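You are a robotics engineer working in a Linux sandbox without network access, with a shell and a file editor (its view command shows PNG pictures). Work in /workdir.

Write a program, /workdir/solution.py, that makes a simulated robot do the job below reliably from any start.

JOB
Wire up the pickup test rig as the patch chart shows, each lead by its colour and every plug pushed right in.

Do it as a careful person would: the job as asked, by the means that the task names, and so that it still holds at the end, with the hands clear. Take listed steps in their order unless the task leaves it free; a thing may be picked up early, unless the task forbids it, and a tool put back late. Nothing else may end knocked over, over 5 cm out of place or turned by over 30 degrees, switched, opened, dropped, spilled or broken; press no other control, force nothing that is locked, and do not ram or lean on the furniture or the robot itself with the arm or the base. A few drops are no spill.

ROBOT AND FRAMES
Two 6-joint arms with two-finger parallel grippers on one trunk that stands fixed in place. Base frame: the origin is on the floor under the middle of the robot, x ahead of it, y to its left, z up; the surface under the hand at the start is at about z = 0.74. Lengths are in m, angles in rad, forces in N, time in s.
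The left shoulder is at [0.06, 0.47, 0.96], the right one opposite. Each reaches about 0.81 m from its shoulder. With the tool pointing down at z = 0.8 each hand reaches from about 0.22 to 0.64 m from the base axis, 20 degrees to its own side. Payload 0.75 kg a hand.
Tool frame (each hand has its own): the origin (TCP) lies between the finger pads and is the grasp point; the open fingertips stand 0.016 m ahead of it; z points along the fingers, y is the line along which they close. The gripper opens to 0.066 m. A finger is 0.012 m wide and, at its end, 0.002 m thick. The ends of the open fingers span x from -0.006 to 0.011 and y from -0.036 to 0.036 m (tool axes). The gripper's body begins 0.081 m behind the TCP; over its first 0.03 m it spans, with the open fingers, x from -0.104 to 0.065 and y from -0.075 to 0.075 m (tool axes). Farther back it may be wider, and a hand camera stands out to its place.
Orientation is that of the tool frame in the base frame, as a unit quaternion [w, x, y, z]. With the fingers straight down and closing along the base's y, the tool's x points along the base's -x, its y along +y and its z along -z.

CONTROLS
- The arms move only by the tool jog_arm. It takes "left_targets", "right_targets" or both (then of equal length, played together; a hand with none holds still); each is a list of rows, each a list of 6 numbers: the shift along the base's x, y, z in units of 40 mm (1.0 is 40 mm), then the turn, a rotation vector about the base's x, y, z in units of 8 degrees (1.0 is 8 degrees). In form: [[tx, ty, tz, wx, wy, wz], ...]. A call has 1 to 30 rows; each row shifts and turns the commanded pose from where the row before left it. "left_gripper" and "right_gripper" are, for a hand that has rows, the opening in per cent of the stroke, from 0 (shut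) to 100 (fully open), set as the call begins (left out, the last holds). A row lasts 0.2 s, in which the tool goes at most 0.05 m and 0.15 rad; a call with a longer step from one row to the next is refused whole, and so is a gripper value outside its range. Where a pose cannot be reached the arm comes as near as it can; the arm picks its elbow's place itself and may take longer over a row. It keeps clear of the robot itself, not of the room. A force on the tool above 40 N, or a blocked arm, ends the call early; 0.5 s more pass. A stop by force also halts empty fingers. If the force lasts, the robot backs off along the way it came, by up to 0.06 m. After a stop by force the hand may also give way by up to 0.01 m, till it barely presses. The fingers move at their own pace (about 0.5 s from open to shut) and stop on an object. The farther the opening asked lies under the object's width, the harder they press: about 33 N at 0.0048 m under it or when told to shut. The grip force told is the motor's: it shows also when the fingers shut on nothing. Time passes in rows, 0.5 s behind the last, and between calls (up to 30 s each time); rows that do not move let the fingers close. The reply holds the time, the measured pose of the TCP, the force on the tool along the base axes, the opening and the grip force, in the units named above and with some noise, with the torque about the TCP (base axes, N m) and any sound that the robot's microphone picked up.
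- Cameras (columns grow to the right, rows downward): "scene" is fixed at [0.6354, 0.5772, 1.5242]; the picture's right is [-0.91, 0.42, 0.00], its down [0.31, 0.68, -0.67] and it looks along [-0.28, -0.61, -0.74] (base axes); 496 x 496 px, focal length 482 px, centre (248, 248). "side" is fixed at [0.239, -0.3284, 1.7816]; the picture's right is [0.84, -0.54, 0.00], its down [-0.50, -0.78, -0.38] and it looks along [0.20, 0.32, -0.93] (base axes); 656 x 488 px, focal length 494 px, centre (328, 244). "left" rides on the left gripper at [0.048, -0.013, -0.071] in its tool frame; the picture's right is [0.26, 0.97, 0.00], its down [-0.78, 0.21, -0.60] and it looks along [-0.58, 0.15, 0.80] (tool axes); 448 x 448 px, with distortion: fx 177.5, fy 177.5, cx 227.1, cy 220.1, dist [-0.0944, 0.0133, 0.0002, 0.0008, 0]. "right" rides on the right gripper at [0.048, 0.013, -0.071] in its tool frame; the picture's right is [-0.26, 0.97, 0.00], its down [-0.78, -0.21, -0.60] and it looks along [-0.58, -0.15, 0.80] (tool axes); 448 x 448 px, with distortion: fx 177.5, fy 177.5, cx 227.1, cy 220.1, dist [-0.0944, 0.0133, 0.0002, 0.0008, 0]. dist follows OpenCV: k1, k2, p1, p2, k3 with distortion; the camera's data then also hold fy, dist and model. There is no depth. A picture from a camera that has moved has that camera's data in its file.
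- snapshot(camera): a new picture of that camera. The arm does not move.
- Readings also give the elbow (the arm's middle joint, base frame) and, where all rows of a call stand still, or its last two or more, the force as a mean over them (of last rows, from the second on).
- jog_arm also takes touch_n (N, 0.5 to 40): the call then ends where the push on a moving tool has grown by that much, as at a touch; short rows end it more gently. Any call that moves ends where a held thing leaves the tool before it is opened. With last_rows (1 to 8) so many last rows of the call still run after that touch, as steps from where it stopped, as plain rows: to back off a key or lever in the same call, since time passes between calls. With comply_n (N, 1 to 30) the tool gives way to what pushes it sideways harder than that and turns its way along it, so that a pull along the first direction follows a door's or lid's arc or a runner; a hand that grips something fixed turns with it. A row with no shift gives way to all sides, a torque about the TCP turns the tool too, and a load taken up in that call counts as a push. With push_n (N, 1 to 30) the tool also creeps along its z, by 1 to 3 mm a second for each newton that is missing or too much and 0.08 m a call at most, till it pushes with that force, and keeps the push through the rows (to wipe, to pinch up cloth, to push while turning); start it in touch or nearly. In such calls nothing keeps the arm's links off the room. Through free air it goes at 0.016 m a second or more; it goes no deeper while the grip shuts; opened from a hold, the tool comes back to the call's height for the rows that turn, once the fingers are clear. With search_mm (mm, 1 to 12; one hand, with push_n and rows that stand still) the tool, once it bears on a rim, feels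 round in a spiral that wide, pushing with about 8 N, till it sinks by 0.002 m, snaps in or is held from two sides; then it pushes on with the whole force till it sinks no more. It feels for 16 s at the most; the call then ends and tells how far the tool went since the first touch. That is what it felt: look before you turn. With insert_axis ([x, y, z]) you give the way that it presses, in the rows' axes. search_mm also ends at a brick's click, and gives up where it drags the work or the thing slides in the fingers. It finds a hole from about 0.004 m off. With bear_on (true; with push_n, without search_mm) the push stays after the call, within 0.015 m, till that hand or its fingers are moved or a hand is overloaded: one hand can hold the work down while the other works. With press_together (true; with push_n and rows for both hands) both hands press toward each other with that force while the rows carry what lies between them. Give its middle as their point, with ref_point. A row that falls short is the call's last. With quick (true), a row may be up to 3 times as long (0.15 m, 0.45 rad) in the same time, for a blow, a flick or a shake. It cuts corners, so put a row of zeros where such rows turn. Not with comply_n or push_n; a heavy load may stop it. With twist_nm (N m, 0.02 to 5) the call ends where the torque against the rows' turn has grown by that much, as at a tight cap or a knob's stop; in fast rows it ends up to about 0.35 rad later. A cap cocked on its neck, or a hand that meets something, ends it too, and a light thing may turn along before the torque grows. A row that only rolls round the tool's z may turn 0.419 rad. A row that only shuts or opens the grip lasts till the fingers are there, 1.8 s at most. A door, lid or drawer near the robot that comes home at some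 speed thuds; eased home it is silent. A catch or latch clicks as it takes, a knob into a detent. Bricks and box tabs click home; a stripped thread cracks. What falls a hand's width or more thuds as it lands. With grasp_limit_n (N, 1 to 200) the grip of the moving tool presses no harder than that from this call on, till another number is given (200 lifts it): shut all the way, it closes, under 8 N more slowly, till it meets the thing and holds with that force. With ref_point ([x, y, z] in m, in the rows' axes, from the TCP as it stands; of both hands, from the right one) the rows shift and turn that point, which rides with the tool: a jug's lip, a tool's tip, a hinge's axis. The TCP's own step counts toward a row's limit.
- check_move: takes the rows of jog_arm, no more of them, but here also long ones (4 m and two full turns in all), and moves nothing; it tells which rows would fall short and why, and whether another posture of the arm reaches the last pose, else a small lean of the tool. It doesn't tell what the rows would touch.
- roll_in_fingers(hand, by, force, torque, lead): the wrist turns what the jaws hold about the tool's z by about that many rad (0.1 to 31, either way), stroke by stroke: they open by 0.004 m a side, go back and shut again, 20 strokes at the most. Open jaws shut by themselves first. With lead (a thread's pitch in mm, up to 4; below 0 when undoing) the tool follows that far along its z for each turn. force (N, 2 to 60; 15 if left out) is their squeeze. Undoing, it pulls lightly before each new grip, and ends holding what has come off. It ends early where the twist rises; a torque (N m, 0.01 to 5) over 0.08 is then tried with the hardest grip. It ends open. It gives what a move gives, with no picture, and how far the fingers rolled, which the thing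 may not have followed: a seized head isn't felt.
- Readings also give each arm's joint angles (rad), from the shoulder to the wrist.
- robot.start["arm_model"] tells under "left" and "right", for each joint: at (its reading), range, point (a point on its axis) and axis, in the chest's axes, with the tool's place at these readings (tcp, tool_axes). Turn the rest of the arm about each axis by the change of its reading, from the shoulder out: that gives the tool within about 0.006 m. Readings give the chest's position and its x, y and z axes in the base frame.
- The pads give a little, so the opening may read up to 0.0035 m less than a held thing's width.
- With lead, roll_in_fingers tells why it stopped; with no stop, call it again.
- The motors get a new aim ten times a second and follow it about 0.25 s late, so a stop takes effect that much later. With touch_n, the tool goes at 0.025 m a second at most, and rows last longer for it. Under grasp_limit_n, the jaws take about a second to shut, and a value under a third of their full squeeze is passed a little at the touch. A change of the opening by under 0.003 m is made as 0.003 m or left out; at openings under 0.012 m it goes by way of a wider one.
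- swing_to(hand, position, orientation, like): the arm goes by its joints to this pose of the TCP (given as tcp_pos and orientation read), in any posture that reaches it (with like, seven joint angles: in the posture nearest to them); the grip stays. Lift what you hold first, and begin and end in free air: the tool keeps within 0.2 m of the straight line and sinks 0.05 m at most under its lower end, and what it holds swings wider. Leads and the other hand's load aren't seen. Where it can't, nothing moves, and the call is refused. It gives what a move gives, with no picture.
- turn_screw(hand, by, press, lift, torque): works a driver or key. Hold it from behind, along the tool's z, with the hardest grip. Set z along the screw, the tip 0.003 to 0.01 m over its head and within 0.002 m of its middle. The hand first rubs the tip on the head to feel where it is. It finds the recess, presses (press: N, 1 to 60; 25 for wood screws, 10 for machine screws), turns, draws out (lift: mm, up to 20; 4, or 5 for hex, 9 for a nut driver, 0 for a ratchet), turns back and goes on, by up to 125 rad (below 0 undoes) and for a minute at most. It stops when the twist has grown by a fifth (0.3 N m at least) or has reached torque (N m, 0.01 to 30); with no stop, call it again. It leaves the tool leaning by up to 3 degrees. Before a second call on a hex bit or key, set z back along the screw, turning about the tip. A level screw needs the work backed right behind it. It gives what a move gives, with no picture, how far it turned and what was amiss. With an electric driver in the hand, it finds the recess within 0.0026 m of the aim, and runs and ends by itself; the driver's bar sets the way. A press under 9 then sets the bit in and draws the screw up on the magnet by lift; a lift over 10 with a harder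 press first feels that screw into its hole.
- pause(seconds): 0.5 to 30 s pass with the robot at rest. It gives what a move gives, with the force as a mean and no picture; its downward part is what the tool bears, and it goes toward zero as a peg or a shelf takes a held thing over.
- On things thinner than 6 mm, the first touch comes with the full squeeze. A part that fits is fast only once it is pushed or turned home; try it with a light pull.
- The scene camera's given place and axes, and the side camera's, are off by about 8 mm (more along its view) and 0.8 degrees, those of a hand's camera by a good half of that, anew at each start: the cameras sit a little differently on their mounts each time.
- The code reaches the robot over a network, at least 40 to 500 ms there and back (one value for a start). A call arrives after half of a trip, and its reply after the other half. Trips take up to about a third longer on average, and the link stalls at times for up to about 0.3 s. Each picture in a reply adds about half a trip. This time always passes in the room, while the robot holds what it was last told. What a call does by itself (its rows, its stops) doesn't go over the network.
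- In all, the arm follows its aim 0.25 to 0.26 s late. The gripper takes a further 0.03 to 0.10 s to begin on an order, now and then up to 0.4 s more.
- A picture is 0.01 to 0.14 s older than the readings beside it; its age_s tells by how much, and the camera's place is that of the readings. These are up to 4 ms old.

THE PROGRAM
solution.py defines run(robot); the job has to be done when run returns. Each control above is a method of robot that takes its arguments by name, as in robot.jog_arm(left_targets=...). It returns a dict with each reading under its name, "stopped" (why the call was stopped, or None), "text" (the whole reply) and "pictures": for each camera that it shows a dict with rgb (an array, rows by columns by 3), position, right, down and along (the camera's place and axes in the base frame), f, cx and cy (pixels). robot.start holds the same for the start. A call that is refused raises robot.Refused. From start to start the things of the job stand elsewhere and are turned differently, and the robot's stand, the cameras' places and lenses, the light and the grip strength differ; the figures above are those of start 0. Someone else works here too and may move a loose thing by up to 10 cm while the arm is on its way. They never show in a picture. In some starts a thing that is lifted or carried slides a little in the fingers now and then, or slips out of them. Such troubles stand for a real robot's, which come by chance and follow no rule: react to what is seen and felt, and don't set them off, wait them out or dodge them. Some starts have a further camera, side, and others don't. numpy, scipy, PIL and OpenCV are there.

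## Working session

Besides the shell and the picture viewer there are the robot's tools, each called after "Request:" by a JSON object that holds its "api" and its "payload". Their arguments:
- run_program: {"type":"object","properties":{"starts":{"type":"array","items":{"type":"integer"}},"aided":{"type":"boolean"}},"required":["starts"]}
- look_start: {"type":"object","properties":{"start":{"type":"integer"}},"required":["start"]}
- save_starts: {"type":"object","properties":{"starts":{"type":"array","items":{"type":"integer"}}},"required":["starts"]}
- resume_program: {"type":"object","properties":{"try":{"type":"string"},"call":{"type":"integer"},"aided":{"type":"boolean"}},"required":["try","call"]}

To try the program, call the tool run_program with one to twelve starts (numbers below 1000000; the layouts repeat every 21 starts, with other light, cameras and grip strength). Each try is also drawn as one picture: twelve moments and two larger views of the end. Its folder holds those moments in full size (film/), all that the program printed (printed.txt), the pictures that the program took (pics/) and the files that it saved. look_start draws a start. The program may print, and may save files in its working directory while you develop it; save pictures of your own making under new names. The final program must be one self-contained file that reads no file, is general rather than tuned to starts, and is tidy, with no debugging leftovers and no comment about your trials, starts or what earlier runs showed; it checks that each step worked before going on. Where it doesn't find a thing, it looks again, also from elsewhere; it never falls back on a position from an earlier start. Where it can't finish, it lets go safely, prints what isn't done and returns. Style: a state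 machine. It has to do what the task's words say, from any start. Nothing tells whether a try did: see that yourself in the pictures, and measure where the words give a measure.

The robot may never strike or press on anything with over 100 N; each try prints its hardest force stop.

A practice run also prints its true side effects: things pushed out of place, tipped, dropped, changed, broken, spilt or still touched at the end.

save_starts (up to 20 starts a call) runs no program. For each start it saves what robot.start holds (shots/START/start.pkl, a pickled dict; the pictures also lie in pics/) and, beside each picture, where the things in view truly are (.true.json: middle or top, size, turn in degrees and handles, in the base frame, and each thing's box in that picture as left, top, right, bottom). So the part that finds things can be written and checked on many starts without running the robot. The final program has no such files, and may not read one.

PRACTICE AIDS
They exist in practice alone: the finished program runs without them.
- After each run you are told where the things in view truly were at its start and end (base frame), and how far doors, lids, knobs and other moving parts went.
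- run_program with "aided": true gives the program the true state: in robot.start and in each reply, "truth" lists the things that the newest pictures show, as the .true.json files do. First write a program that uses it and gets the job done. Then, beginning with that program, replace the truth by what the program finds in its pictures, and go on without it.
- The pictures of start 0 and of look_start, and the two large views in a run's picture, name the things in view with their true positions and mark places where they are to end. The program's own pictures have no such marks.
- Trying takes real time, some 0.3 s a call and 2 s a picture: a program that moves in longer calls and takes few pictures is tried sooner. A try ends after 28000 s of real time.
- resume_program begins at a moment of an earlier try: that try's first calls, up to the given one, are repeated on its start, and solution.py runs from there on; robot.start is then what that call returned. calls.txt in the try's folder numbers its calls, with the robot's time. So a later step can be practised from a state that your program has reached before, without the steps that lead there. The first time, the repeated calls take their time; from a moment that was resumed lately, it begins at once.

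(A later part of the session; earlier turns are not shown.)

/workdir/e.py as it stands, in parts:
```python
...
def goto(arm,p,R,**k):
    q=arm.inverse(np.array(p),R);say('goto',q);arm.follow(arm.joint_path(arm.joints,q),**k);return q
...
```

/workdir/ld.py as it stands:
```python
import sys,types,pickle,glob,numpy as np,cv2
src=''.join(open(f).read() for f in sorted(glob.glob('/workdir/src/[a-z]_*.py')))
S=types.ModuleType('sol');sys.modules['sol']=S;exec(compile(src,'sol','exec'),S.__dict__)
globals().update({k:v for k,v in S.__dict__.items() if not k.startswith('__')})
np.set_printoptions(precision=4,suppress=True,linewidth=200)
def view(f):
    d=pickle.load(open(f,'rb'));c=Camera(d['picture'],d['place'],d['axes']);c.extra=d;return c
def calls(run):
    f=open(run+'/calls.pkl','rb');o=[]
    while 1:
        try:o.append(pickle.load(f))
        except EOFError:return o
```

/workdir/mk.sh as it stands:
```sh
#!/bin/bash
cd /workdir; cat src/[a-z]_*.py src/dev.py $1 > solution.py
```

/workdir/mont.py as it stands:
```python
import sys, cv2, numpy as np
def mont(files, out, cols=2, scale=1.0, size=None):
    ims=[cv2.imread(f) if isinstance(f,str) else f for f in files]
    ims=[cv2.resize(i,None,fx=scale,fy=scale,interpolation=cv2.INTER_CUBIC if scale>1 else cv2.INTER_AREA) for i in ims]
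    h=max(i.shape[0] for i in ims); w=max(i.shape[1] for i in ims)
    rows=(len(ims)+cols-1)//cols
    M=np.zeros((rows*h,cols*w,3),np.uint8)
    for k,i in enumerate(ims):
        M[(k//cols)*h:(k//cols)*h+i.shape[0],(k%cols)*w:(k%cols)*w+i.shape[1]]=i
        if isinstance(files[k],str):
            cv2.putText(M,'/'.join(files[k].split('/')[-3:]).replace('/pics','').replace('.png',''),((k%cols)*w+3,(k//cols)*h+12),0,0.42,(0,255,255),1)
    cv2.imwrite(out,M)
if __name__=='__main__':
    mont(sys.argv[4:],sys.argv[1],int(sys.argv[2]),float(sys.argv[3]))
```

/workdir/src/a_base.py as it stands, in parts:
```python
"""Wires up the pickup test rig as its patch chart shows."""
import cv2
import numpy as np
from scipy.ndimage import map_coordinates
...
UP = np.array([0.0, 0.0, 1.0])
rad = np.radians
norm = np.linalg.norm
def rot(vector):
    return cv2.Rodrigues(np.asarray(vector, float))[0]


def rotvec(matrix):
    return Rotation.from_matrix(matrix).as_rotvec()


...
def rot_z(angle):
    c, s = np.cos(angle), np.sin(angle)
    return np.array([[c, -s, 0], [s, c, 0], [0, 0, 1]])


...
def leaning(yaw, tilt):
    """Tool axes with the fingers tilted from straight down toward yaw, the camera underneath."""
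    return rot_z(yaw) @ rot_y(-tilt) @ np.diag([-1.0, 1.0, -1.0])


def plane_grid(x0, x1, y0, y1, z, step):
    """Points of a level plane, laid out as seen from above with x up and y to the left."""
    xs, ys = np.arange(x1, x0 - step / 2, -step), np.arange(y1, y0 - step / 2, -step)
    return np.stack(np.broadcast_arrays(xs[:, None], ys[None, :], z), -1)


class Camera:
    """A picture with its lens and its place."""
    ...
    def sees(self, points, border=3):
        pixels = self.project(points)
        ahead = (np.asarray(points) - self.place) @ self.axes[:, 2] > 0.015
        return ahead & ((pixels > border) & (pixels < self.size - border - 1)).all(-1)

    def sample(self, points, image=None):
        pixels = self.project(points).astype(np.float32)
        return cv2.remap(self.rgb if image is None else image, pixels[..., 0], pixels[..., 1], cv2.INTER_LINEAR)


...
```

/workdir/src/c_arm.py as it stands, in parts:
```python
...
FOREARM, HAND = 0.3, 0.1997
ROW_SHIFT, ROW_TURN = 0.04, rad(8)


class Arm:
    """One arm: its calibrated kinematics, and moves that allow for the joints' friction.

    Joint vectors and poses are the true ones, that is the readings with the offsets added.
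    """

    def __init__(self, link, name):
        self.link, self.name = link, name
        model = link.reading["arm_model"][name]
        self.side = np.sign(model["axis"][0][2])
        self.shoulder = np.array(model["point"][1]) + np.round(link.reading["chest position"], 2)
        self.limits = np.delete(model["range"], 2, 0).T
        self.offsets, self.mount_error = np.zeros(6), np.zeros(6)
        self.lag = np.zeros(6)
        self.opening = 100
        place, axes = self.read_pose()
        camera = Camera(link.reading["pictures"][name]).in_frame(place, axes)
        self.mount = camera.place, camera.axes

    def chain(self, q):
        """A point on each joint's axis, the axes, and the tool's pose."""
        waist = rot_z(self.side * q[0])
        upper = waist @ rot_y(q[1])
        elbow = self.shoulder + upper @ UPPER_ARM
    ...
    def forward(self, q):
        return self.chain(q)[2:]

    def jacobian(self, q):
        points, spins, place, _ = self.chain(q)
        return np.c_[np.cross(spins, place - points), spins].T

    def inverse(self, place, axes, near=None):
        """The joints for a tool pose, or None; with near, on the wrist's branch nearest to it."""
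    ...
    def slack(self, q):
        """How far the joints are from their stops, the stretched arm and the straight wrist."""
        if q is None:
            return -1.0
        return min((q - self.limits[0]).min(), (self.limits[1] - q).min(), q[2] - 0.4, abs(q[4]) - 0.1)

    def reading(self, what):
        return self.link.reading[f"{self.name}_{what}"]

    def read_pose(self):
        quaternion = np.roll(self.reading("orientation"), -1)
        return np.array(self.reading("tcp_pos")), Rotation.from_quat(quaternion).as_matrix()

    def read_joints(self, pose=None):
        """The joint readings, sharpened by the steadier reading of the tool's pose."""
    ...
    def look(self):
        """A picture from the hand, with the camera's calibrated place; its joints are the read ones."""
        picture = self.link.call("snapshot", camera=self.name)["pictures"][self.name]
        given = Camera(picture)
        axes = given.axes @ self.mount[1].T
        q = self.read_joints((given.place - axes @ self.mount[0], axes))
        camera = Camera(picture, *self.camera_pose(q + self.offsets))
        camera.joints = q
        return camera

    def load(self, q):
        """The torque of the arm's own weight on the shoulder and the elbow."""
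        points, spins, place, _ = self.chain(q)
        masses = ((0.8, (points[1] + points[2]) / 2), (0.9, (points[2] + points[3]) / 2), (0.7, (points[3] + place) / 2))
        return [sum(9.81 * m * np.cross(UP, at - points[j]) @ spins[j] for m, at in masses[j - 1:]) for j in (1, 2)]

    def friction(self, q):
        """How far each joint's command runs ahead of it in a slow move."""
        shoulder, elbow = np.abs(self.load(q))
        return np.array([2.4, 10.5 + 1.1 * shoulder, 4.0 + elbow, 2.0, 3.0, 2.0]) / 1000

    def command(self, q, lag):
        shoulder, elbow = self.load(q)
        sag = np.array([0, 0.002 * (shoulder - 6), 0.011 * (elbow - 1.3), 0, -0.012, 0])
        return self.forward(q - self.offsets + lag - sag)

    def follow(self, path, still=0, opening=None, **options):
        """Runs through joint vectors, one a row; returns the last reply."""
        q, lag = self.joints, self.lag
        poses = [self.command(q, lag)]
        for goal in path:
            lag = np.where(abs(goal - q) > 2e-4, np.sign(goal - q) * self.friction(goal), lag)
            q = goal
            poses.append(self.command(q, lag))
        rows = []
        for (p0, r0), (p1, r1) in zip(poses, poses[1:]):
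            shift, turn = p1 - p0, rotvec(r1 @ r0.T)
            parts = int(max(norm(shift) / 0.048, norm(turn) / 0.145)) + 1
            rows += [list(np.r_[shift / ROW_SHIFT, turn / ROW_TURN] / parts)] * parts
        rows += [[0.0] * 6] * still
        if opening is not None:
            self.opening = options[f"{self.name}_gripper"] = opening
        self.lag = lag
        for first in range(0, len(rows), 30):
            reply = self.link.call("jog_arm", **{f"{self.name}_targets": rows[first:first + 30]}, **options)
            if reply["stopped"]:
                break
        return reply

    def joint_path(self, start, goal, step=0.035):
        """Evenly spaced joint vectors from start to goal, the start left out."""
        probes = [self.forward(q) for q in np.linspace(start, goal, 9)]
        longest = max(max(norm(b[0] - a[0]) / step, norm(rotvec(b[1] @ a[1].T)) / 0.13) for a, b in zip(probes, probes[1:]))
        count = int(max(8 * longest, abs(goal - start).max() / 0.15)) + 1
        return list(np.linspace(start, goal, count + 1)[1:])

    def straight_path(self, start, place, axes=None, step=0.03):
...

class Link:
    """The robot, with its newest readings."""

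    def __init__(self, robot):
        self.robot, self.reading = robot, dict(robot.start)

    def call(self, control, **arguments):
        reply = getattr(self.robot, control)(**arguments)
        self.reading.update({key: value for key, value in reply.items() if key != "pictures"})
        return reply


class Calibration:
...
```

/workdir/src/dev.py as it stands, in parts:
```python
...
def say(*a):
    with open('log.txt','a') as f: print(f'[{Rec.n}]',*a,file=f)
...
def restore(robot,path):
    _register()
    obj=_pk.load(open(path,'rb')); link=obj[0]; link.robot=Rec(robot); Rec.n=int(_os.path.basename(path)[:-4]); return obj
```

View /workdir/v/a.png

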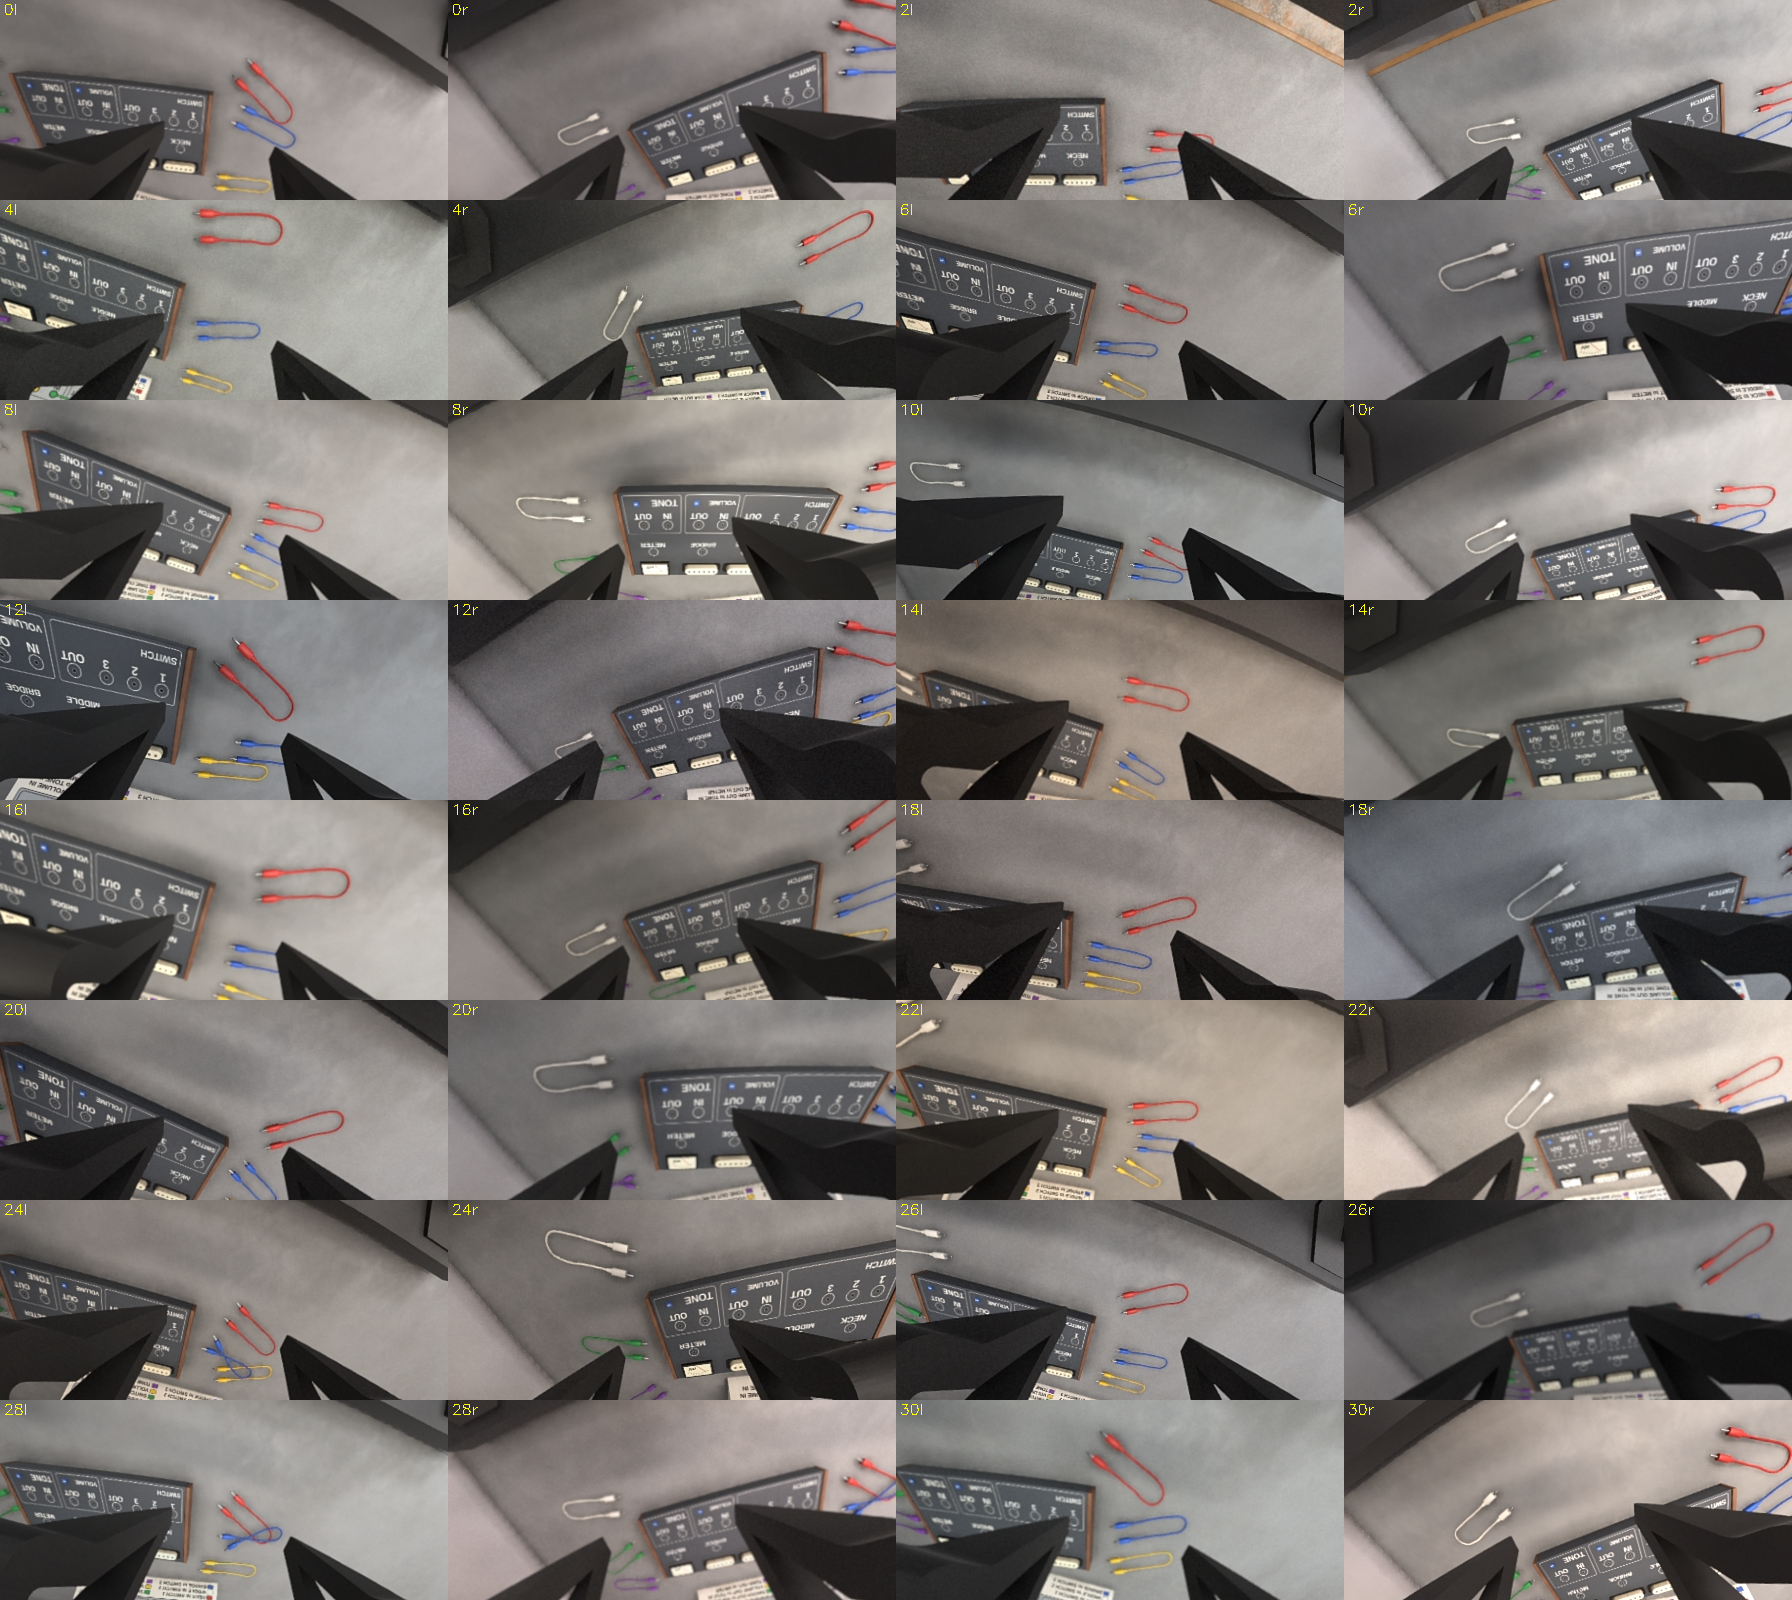

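```bash
cd /workdir; cat > t6.py <<'E'
from ld import *
import json
D={}
for s in range(40):
    d=pickle.load(open(f'shots/{s}/start.pkl','rb'))
    for c in ('left','right'):
        cam=Camera(d['pictures'][c]);im=cam.rgb.astype(np.float32)
        g=plane_grid(.25,.65,-.5,.4,.74,.01);px=cam.sample(g)[cam.sees(g)].astype(float)
        px=px[px.sum(1)>np.median(px.sum(1))*.9];w=np.median(px/px.mean(1,keepdims=True),0);lum=np.median(px)
        im=im/w
        for t in json.load(open(f'shots/{s}/pics/000_{c}.true.json'))['things']:
            if 'plug' not in t['name'] and 'purple' not in t['name']: continue
            k=[k for k in t if 'box' in k][0];l,tp,r,b=[int(v) for v in t[k]]
            crop=im[max(tp,0):b+1,max(l,0):r+1].reshape(-1,3)
            if len(crop)<150 or np.percentile(crop.mean(1),10)<45: continue
            col=t['name'].split()[0]
            key=crop.min(1) if col=='white' else np.ptp(crop,axis=1)
            v=crop[np.argsort(-key)[:15]].mean(0);bg=np.median(crop,0).mean()
            D.setdefault(col,[]).append(np.r_[v/bg,bg])
for k,v in D.items():
    v=np.array(v);print(k,len(v));print(np.percentile(v,[3,50,97],axis=0))
    c=v[:,:3]/v[:,:3].sum(1,keepdims=True);a=c[:,0]-(c[:,1]+c[:,2])/2;b=(c[:,1]-c[:,2])*.866
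    print('hue',np.percentile(np.degrees(np.arctan2(b,a)),[3,50,97]),'sat',np.percentile(np.hypot(a,b),[3,50,97]))
E
python3 t6.py; python3 mont.py v/a.png 4 1.0 runs/008_start0/views/*{far,near,down,shut}.png runs/011_start0/views/*.png runs/014_start0/views/0106_in.png
```

```text
Traceback (most recent call last):
  File "/workdir/t6.py", line 13, in <module>
    k=[k for k in t if 'box' in k][0];l,tp,r,b=[int(v) for v in t[k]]
      ~~~~~~~~~~~~~~~~~~~~~~~~~~~~^^^
IndexError: list index out of range
```

View /workdir/v/a.png

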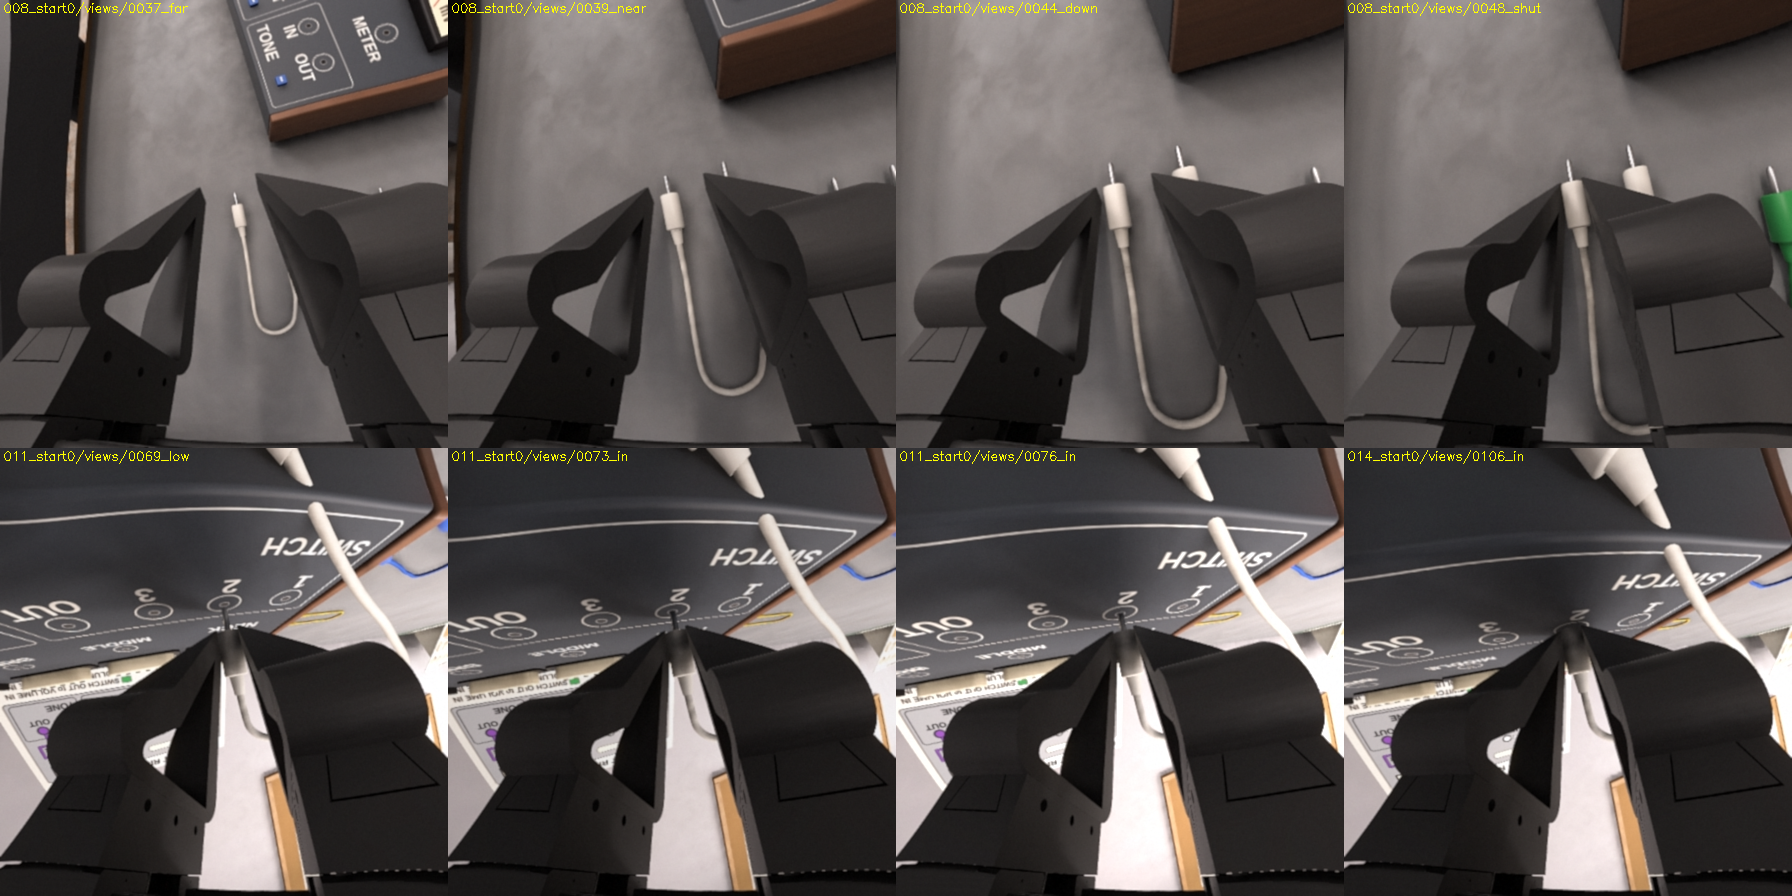

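```bash
cd /workdir; python3 -c "
import json;print(json.load(open('shots/0/pics/000_left.true.json'))['things'][:2])"; sed -i "s/k=\[k for k in t if 'box' in k\]\[0\];l,tp,r,b=\[int(v) for v in t\[k\]\]/k=[k for k in t if isinstance(t[k],list) and len(t[k])==4][0];l,tp,r,b=[int(v) for v in t[k]]/" t6.py; python3 t6.py
```

```text
[{'name': 'red patch lead', 'centre': [0.343, 0.244, 0.743], 'corners': [[0.3, 0.197, 0.746], [0.337, 0.181, 0.746], [0.377, 0.279, 0.742], [0.35, 0.291, 0.742]], 'top_z': 0.746, 'box': [248, 136, 293, 184]}, {'name': 'red plug', 'centre': [0.291, 0.176, 0.746], 'size': [0.012, 0.012, 0.048], 'yaw': 67.0, 'tilt': 90, 'foot_top_z': [0.74, 0.752], 'box': [246, 118, 265, 137]}]Traceback (most recent call last):
  File "/workdir/t6.py", line 13, in <module>
    k=[k for k in t if isinstance(t[k],list) and len(t[k])==4][0];l,tp,r,b=[int(v) for v in t[k]]
      ~~~~~~~~~~~~~~~~~~~~~~~~~~~~~~~~~~~~~~~~~~~~~~~~~~~~~~~~^^^
IndexError: list index out of range
```

```bash
cd /workdir; sed -i "s/k=\[k for k in t if isinstance(t\[k\],list) and len(t\[k\])==4\]\[0\];l,tp,r,b=\[int(v) for v in t\[k\]\]/l,tp,r,b=t.get('box',[0]*4)/" t6.py; python3 t6.py
```

```text
red 143
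[[  1.1735   0.5324   0.5061  96.4033]
 [  1.6839   0.6846   0.6489 128.8356]
 [  1.9529   0.7943   0.7592 173.5144]]
hue [1.2598 1.8004 2.3616] sat [0.2316 0.3257 0.3988]
blue 88
[[  0.5837   0.8344   1.4544  93.784 ]
 [  0.6544   0.9381   1.6412 132.5769]
 [  0.7344   1.0743   1.9609 167.4798]]
hue [-138.232  -135.599  -134.5529] sat [0.2425 0.2756 0.3055]
white 102
[[  1.4356   1.4928   1.5256  91.0374]
 [  1.9124   1.8992   1.8501 116.4742]
 [  2.1391   2.1031   2.0413 168.999 ]]
hue [-166.6856   47.3093  166.3391] sat [0.0044 0.0106 0.021 ]
purple 29
[[  0.8733   0.634    0.991   91.0816]
 [  0.9391   0.715    1.0772 109.2745]
 [  1.0178   0.801    1.2477 145.1641]]
hue [-86.4497 -83.7815 -81.3937] sat [0.0709 0.1068 0.1677]
green 28
[[  0.5484   1.1603   0.6717  80.9294]
 [  0.6505   1.4017   0.8064  95.001 ]
 [  0.7241   1.6205   0.9197 122.965 ]]
hue [130.9368 131.9606 132.6044] sat [0.2292 0.241  0.268 ]
yellow 31
[[  1.5555   1.4094   0.5067  95.0766]
 [  1.7999   1.5704   0.6125 120.9947]
 [  2.0391   1.7264   0.7194 152.7054]]
hue [46.3868 49.0194 54.5444] sat [0.2252 0.2676 0.3256]
```

```bash
cd /workdir && cat > exp4.py <<'E'
def run(robot):
    link,L,R,cal,T=restore(robot,'/workdir/runs/008_start0/ck/35.pkl')
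    goto(L,[.25,.4,1.0],leaning(0,0))
    f=lambda v,m='%5.1f':' '.join(m%x for x in np.array(v)*1e3)
    for p,yaw,tilt,roll in (([.43,.05,.88],20,50,0),([.47,-.2,.88],80,50,0),([.35,-.15,.85],100,40,np.pi)):
        goto(R,p,leaning(rad(yaw),rad(tilt))@rot_z(roll),still=1)
        qc=R.read_joints()+R.lag
        def send(qs,**k):
            nonlocal qc
            rows=[]
            for q in qs:
                p0,r0=R.forward(qc);p1,r1=R.forward(q);qc=q
                rows.append(list(np.r_[(p1-p0)/.04,rotvec(r1@r0.T)/rad(8)]))
            return link.call('jog_arm',right_targets=rows,**k)
        c=R.read_joints();say(R.friction(c),R.load(c))
        D=np.array([25,-45,30,25,35,25])/1e3
        for sg in (1,-1,1,-1,1,1,1,-1,-1,-1):
            send([c+sg*D*k for k in (.5,1,1,.7,.5,.35,.25,.15,.1,.05,0,0)])
            say(sg,'e',f((c-R.read_joints())),'| p',f(R.read_pose()[0]-R.forward(c)[0]))
E
cat explib.py exp4.py > e.py; ./mk.sh e.py
```

```text
(no output)
```

Request:
{"api": "resume_program", "payload": {"try": "runs/008_start0", "call": 35}}

```text
start 0: the program ran to its end; ended at 195 s after 34 calls; force stops 0; side effects: none; picture: runs/020_start0/film.png
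truly, at the start (base frame, m): red patch lead middle [0.343, 0.244, 0.743]; red plug middle [0.291, 0.176, 0.746], turned 67.0 degrees; red plug middle [0.328, 0.16, 0.746], turned 66.0 degrees; white patch lead middle [0.425, -0.431, 0.743]; white plug middle [0.394, -0.352, 0.746], turned 98.0 degrees; white plug middle [0.433, -0.346, 0.746], turned 98.0 degrees; blue patch lead middle [0.405, 0.277, 0.743]; blue plug middle [0.372, 0.197, 0.746], turned 82.0 degrees; blue plug middle [0.412, 0.191, 0.746], turned 81.0 degrees; green patch lead middle [0.535, -0.442, 0.743]; green plug middle [0.503, -0.363, 0.746], turned 98.0 degrees; green plug middle [0.543, -0.356, 0.746], turned 99.0 degrees; yellow patch lead middle [0.567, 0.285, 0.743]; yellow plug middle [0.56, 0.2, 0.746], turned 99.0 degrees; yellow plug middle [0.6, 0.206, 0.746], turned 98.0 degrees; purple patch lead middle [0.674, -0.419, 0.743]
truly, at the end (base frame, m): red patch lead middle [0.343, 0.244, 0.743]; red plug middle [0.291, 0.176, 0.746], turned 67.0 degrees; red plug middle [0.328, 0.16, 0.746], turned 66.0 degrees; white patch lead middle [0.425, -0.431, 0.743]; white plug middle [0.394, -0.352, 0.746], turned 98.0 degrees; white plug middle [0.433, -0.346, 0.746], turned 98.0 degrees; blue patch lead middle [0.405, 0.277, 0.743]; blue plug middle [0.372, 0.197, 0.746], turned 82.0 degrees; blue plug middle [0.412, 0.191, 0.746], turned 81.0 degrees; green patch lead middle [0.535, -0.442, 0.743]; green plug middle [0.503, -0.363, 0.746], turned 98.0 degrees; green plug middle [0.543, -0.356, 0.746], turned 99.0 degrees; yellow patch lead middle [0.567, 0.285, 0.743]; yellow plug middle [0.56, 0.2, 0.746], turned 99.0 degrees; yellow plug middle [0.6, 0.206, 0.746], turned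 98.0 degrees; purple patch lead middle [0.674, -0.419, 0.743]
```

```bash
cd /workdir; D=$(ls -d runs/* | tail -1); cat $D/log.txt
```

```text
[35] goto [ 0.353  -0.5052  2.2491 -0.      1.3977  0.353 ]
[36] goto [ 1.1202  0.7544  1.2625 -0.9999  0.6874  1.4359]
[37] [0.0024 0.0197 0.0074 0.002  0.003  0.002 ] [np.float64(8.360046621720773), np.float64(3.4285727879736836)]
[38] 1 e   0.6  17.8  -7.7   3.7   2.4  -1.2 | p   0.3  -0.2   8.7
[39] -1 e   5.1 -21.6   7.1   4.9   6.5   3.9 | p   2.7  -0.7 -10.3
[40] 1 e  -0.0  15.7  -2.0  -0.2  -4.8   1.9 | p   0.7  -0.1   9.0
[41] -1 e   5.5 -24.5   8.6   6.7   9.7  -1.2 | p   3.0   0.0 -11.5
[42] 1 e   0.4  16.3  -3.9  -3.1  -3.2   3.9 | p   0.4  -0.4   8.5
[43] 1 e  -0.0  14.5  -2.1   3.7  -3.2  -3.2 | p   0.8   0.1   8.7
[44] 1 e   0.3  14.3   0.4  -5.5  -4.2   5.8 | p   0.4   0.0   8.7
[45] -1 e   5.8 -25.4   9.8   1.7  11.5  10.7 | p   2.7   0.3 -11.9
[46] -1 e   5.5 -23.7   9.4   6.7   8.4   5.8 | p   3.1  -0.1 -10.6
[47] -1 e   6.0 -23.4   6.9   8.7   8.4  -1.3 | p   3.3  -0.8 -11.2
[47] goto [ 0.3017  0.4258  1.8758  1.2263  0.8085 -1.9861]
[48] [0.0024 0.0174 0.0069 0.002  0.003  0.002 ] [np.float64(6.231442779308942), np.float64(2.899169979567433)]
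[49] 1 e  -2.6  13.4  -0.9   2.1  -7.2  -5.1 | p  -1.7   1.6   6.2
[50] -1 e   1.4 -17.0   8.7   0.0   4.8   3.0 | p   2.9  -0.4  -5.7
[51] 1 e  -3.2  15.4  -3.4  -0.1  -7.2   1.9 | p  -2.3   1.9   6.6
[52] -1 e   2.5 -21.4  10.0  -1.9   2.6   4.8 | p   3.0  -0.6  -7.1
[53] 1 e  -2.3  13.6  -0.7  -1.7  -9.1  -1.9 | p  -1.6   1.9   6.9
[54] 1 e  -3.7  12.5  -0.7   2.1  -8.9  -5.2 | p  -2.2   2.1   5.9
[55] 1 e  -1.9  15.5  -2.9  -1.7  -7.0  -2.0 | p  -1.7   1.4   7.0
[56] -1 e  -1.7 -16.9   8.6  -5.0  10.0   4.9 | p   3.3   0.8  -5.4
[57] -1 e   1.9 -19.9   8.4  -2.9   7.1  10.0 | p   3.4  -0.7  -7.1
[58] -1 e  -2.1 -15.6   3.8  -6.9  12.2   8.9 | p   2.4   0.6  -6.2
[58] goto [0.5549 0.3567 2.0242 1.0339 0.7678 1.1722]
[59] [0.0024 0.0168 0.0065 0.002  0.003  0.002 ] [np.float64(5.691928878958743), np.float64(2.535452521130506)]
[60] 1 e  -3.9  15.8  -2.6  -1.5  -2.4   0.0 | p  -1.2   1.7   6.2
[61] -1 e   1.8 -16.2   4.6  -1.6   3.7   2.9 | p   1.2  -0.6  -5.6
[62] 1 e  -1.3  14.2  -7.4  -8.7  -7.1   3.1 | p  -2.5   0.8   5.1
[63] -1 e   3.1 -16.3   5.7  -5.8   5.1   7.0 | p   2.4  -0.2  -5.2
[64] 1 e  -2.4  17.1  -6.1   0.3  -7.3  -2.0 | p  -2.6   0.7   5.8
[65] 1 e   1.7  15.2  -8.0  -8.4  -8.8   8.1 | p  -2.0  -0.1   5.3
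[66] 1 e   0.8  12.9  -6.6  -8.7  -6.8   8.2 | p  -1.6   0.3   4.8
[67] -1 e   0.9 -16.2   6.5  -3.7   3.7   8.1 | p   1.6   0.4  -5.0
[68] -1 e   2.2 -17.7   3.3 -13.6   5.3  14.0 | p   1.6   0.2  -5.8
[69] -1 e   3.2 -14.7   4.9   0.5  -0.1  -1.9 | p   1.1  -0.9  -5.0
```

```bash
cd /workdir && python3 - <<'E'
s=open('src/c_arm.py').read()
a=s.index('    def friction(self, q):');b=s.index('class Link:')
new='''    def friction(self, q):
        """How far each joint's command runs ahead of it in a slow move."""
        shoulder, elbow = np.abs(self.load(q))
        return np.array([2.4, 9.5 + 1.1 * shoulder, 2.8 + elbow, 2.0, 5.5, 2.0]) / 1000

    def command(self, q, lag):
        shoulder, elbow = self.load(q)
        sag = np.array([0, 0.002 * (shoulder - 6), 0.011 * (elbow - 1.3), 0, -0.012, 0])
        return self.forward(q - self.offsets + lag - sag)

    def send(self, poses, still=0, opening=None, **options):
        """Commands these poses, one a row; tells whether a touch ended the move."""
        rows = []
        for place, axes in poses:
            shift, turn = place - self.sent[0], rotvec(axes @ self.sent[1].T)
            parts = int(max(norm(shift) / 0.048, norm(turn) / 0.145)) + 1
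            rows += [list(np.r_[shift / ROW_SHIFT, turn / ROW_TURN] / parts)] * parts
            self.sent = place, axes
        rows += [[0.0] * 6] * still
        if opening is not None:
            self.opening = options[f"{self.name}_gripper"] = opening
        for first in range(0, len(rows), 30):
            reply = self.link.call("jog_arm", **{f"{self.name}_targets": rows[first:first + 30]}, **options)
            if reply["stopped"] or "out of reach" in reply["text"]:
                self.lag = np.zeros(6)
                if "touch_n" in options and "touch" in str(reply["stopped"]):
                    return True
                raise Setback(reply["stopped"] or "a pose was out of reach")
        return False

    def follow(self, path, again=False, **options):
        """Runs through joint vectors. With again it goes on from the last command, so that a move repeats exactly."""
        if not again:
            self.aim = self.joints
            self.sent = self.command(self.aim, self.lag)
        poses = []
        for goal in path:
            self.lag = np.where(abs(goal - self.aim) > 2e-4, np.sign(goal - self.aim) * self.friction(goal), self.lag)
            self.aim = goal
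            poses.append(self.command(goal, self.lag))
        return self.send(poses, **options)

    def press(self, goal, point, force):
        """Commands the joints of goal, and beyond them as far as it takes to bear down at point with this force."""
        points, spins = self.chain(goal)[:2]
        extra = np.cross(spins, point - points) @ (-force * UP) / JOINT_STIFFNESS
        place, axes = self.command(goal, self.lag + extra)
        half = (place + self.sent[0]) / 2, rot(rotvec(axes @ self.sent[1].T) / 2) @ self.sent[1]
        self.aim = goal
        self.send([half, (place, axes)], still=2)

    def grip(self, opening):
        self.follow([], still=4, opening=opening)
        return self.reading("gripper_width")

    def placed(self, q, place):
        """Joints that put the tool at place with the wrist bent as in q, or None."""
        q = q.copy()
        for _ in range(12):
            error = place - self.forward(q)[0]
            if norm(error) < 2e-4:
                return q
            step = np.linalg.lstsq(self.jacobian(q)[:3, :3], error, rcond=None)[0]
            q[:3] += step / max(1, norm(step) / 0.3)
        return None

    def spaced(self, start, goal, step):
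        """Evenly spaced joint vectors from start to goal, the start left out."""
        probes = [self.forward(q) for q in np.linspace(start, goal, 5)]
        longest = max(max(norm(b[0] - a[0]) / step, norm(rotvec(b[1] @ a[1].T)) / 0.13) for a, b in zip(probes, probes[1:]))
        count = int(max(4 * longest, abs(goal - start).max() / 0.15)) + 1
        return list(np.linspace(start, goal, count + 1)[1:])

    def blend(self, start, goal, step):
        """Like spaced, but with the tool on a straight line as far as the arm reaches it."""
        path, ends = self.spaced(start, goal, step), (self.forward(start)[0], self.forward(goal)[0])
        line = [self.placed(q, place) for q, place in zip(path, np.linspace(*ends, len(path) + 1)[1:])]
        return line if all(self.slack(q) > -0.05 for q in line) else path

    def line(self, start, place, axes=None, step=0.02):
        """Joint vectors that carry the tool along a line, turning evenly, or None where that is out of reach."""
        p0, r0 = self.forward(start)
        turn = np.zeros(3) if axes is None else rotvec(axes @ r0.T)
        count = int(max(norm(place - p0) / step, norm(turn) / 0.12)) + 1
        path = [start]
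        for share in np.arange(1, count + 1) / count:
            q = self.inverse(p0 + share * (place - p0), rot(share * turn) @ r0, path[-1])
            if self.slack(q) < -0.05:
                return None
            path.append(q)
        return path[1:]

    def move(self, place, axes=None, step=0.02, **options):
        path = self.line(self.joints, place, axes, step)
        if path is None:
            raise Setback("a straight move was out of reach")
        return self.follow(path, **options)

    def spheres(self, q, width):
        """Centres and radii of spheres that cover the hand and the forearm."""
        points, _, place, axes = self.chain(q)
        hand = hand_spheres(round(width, 3), self.side)
        forearm = np.linspace(points[3], points[2], 6)[1:]
        return np.r_[place + hand[:, :3] @ axes.T, forearm], np.r_[hand[:, 3], [0.04] * 5]


'''
s=s[:a]+new+s[b:]
s=s.replace('''ROW_SHIFT, ROW_TURN = 0.04, rad(8)
''','''ROW_SHIFT, ROW_TURN = 0.04, rad(8)
JOINT_STIFFNESS = np.array([43.0, 265.0, 227.0, 30.0, 65.0, 10.0])
STROKE = 0.066


class Setback(Exception):
    """A step did not go as planned."""


def finger_sections():
    """Along a finger: z in the tool frame, half its breadth and its thickness."""
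    z = np.array([0.015, 0.007, -0.002, -0.013, -0.025, -0.038, -0.052, -0.066])
    return z, np.interp(-z, [-0.016, 0.038, 0.052], [0.006, 0.027, 0.02]), np.minimum(0.002 + 0.44 * (0.015 - z), 0.026)


@lru_cache(None)
def hand_spheres(width, side):
    """Rows of x, y, z and radius in the tool frame, with a margin that grows from the fingertips back."""
    rows = [(k * (half - thick / 2), sign * (width + thick) / 2, z, thick / 2 + 0.07 * (0.015 - z))
            for z, half, thick in zip(*finger_sections()) for k in (-1, 0, 1) for sign in (-1, 1)]
    rows += [(0, y, -0.083, 0.027) for y in np.linspace(-0.06, 0.06, 7)]
    rows += [(x, y, z, 0.023) for x, z in ((-0.098, -0.111), (-0.078, -0.122)) for y in (-0.012, 0.012)]
    rows += [(-0.05, 0, -0.12, 0.022), (-0.012, 0, -0.11, 0.034), (0, 0, -0.15, 0.042), (0, 0, -0.2, 0.04)]
    rows += [(0.054, -0.013 * side, -0.079, 0.015), (0.034, -0.013 * side, -0.083, 0.01)]
    return np.array(rows)
''')
s=s.replace('''        self.lag = np.zeros(6)
        self.opening = 100
''','''        self.lag, self.aim, self.sent = np.zeros(6), None, None
        self.opening = 100
''')
s=s.replace('''        camera.joints = q
        return camera
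''','''        camera.joints = q
        camera.fingers = self.finger_outlines(*self.forward(q + self.offsets))
        return camera

    def finger_outlines(self, place, axes):
        width = self.reading("gripper_width")
        corners = np.array([(k * half, width / 2 + out * thick, z) for z, half, thick in zip(*finger_sections())
                            for k in (-1, 0, 1) for out in (0, 1)])
        return [place + (corners * [1, sign, 1]) @ axes.T for sign in (-1, 1)]
''')
s=s.replace('''        self.robot, self.reading = robot, dict(robot.start)
''','''        self.robot, self.reading = robot, dict(robot.start)
        self.snaps = 0
''')
s=s.replace('''if key != "pictures"})
''','''if key != "pictures"})
        self.snaps += any(line.startswith("heard") and "snap" in line for line in reply["text"].split("\\n"))
''')
open('src/c_arm.py','w').write(s)
s=open('src/a_base.py').read()
s=s.replace('import cv2\n','from functools import lru_cache\n\nimport cv2\n')
open('src/a_base.py','w').write(s)
E
python3 - <<'E'
import sys; sys.path.insert(0,'/workdir')
from ld import *
import collections
for run in ('008','014','011','009','010','012'):
    for n,name,k,r in calls(f'/workdir/runs/{run}_start0'):
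        if r.get('stopped') or 'heard' in r['text']: print(run,n,{a:b for a,b in k.items() if 'targets' not in a},repr(r['stopped']),[x for x in r if not x.startswith(('left','right'))],r.get('heard'))
link,L,R,cal,T=pickle.load(open('/workdir/runs/008_start0/ck/35.pkl','rb'))
print(L.side,R.side,L.mount[0],R.mount[0],cal.rig)
E
```

```text
008 45 {'touch_n': 3} "stopped in row 2 (right hand): the force on the tool changed by as much as was asked; the commanded pose now lies on the row's line, as far along as the tool got" ['stopped', 'text', 'clock', 'chest position', 'chest axes', 'stopped in row 2 (right hand)', 'truth'] None
014 93 {} None ['stopped', 'text', 'clock', 'chest position', 'chest axes', 'heard', 'truth'] snap
010 39 {'touch_n': 3} "stopped in row 7 (right hand): the force on the tool changed by as much as was asked; the commanded pose now lies on the row's line, as far along as the tool got" ['stopped', 'text', 'clock', 'chest position', 'chest axes', 'stopped in row 7 (right hand)'] None
010 42 {} 'stopped in row 4 (right hand): the force on the tool passed its limit at 41 N (the readings are from after the stop); the commanded pose is now the measured one' ['stopped', 'text', 'clock', 'chest position', 'chest axes', 'stops so far', 'stopped in row 4 (right hand)'] None
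010 45 {} 'stopped in row 3 (right hand): the force on the tool passed its limit at 47 N (the readings are from after the stop); the commanded pose is now the measured one' ['stopped', 'text', 'clock', 'chest position', 'chest axes', 'stops so far', 'stopped in row 3 (right hand)'] None
010 73 {'touch_n': 3} "stopped in row 6 (right hand): the force on the tool changed by as much as was asked; the commanded pose now lies on the row's line, as far along as the tool got" ['stopped', 'text', 'clock', 'chest position', 'chest axes', 'stops so far', 'stopped in row 6 (right hand)'] None
010 76 {} 'stopped in row 4 (right hand): the force on the tool passed its limit at 44 N (the readings are from after the stop); the commanded pose is now the measured one' ['stopped', 'text', 'clock', 'chest position', 'chest axes', 'stops so far', 'stopped in row 4 (right hand)'] None
010 78 {} 'stopped in row 4 (right hand): the force on the tool passed its limit at 43 N (the readings are from after the stop); the commanded pose is now the measured one' ['stopped', 'text', 'clock', 'chest position', 'chest axes', 'stops so far', 'stopped in row 4 (right hand)'] None
010 80 {} 'stopped in row 4 (right hand): the force on the tool passed its limit at 43 N (the readings are from after the stop); the commanded pose is now the measured one' ['stopped', 'text', 'clock', 'chest position', 'chest axes', 'stops so far', 'stopped in row 4 (right hand)'] None
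010 89 {'touch_n': 3} "stopped in row 10 (right hand): the force on the tool changed by as much as was asked; the commanded pose now lies on the row's line, as far along as the tool got" ['stopped', 'text', 'clock', 'chest position', 'chest axes', 'stops so far', 'stopped in row 10 (right hand)'] None
-1.0 1.0 [ 0.0478 -0.0134 -0.0707] [ 0.0478  0.0115 -0.0712] [ 0.4836 -0.0676  0.7819  0.1796]
```

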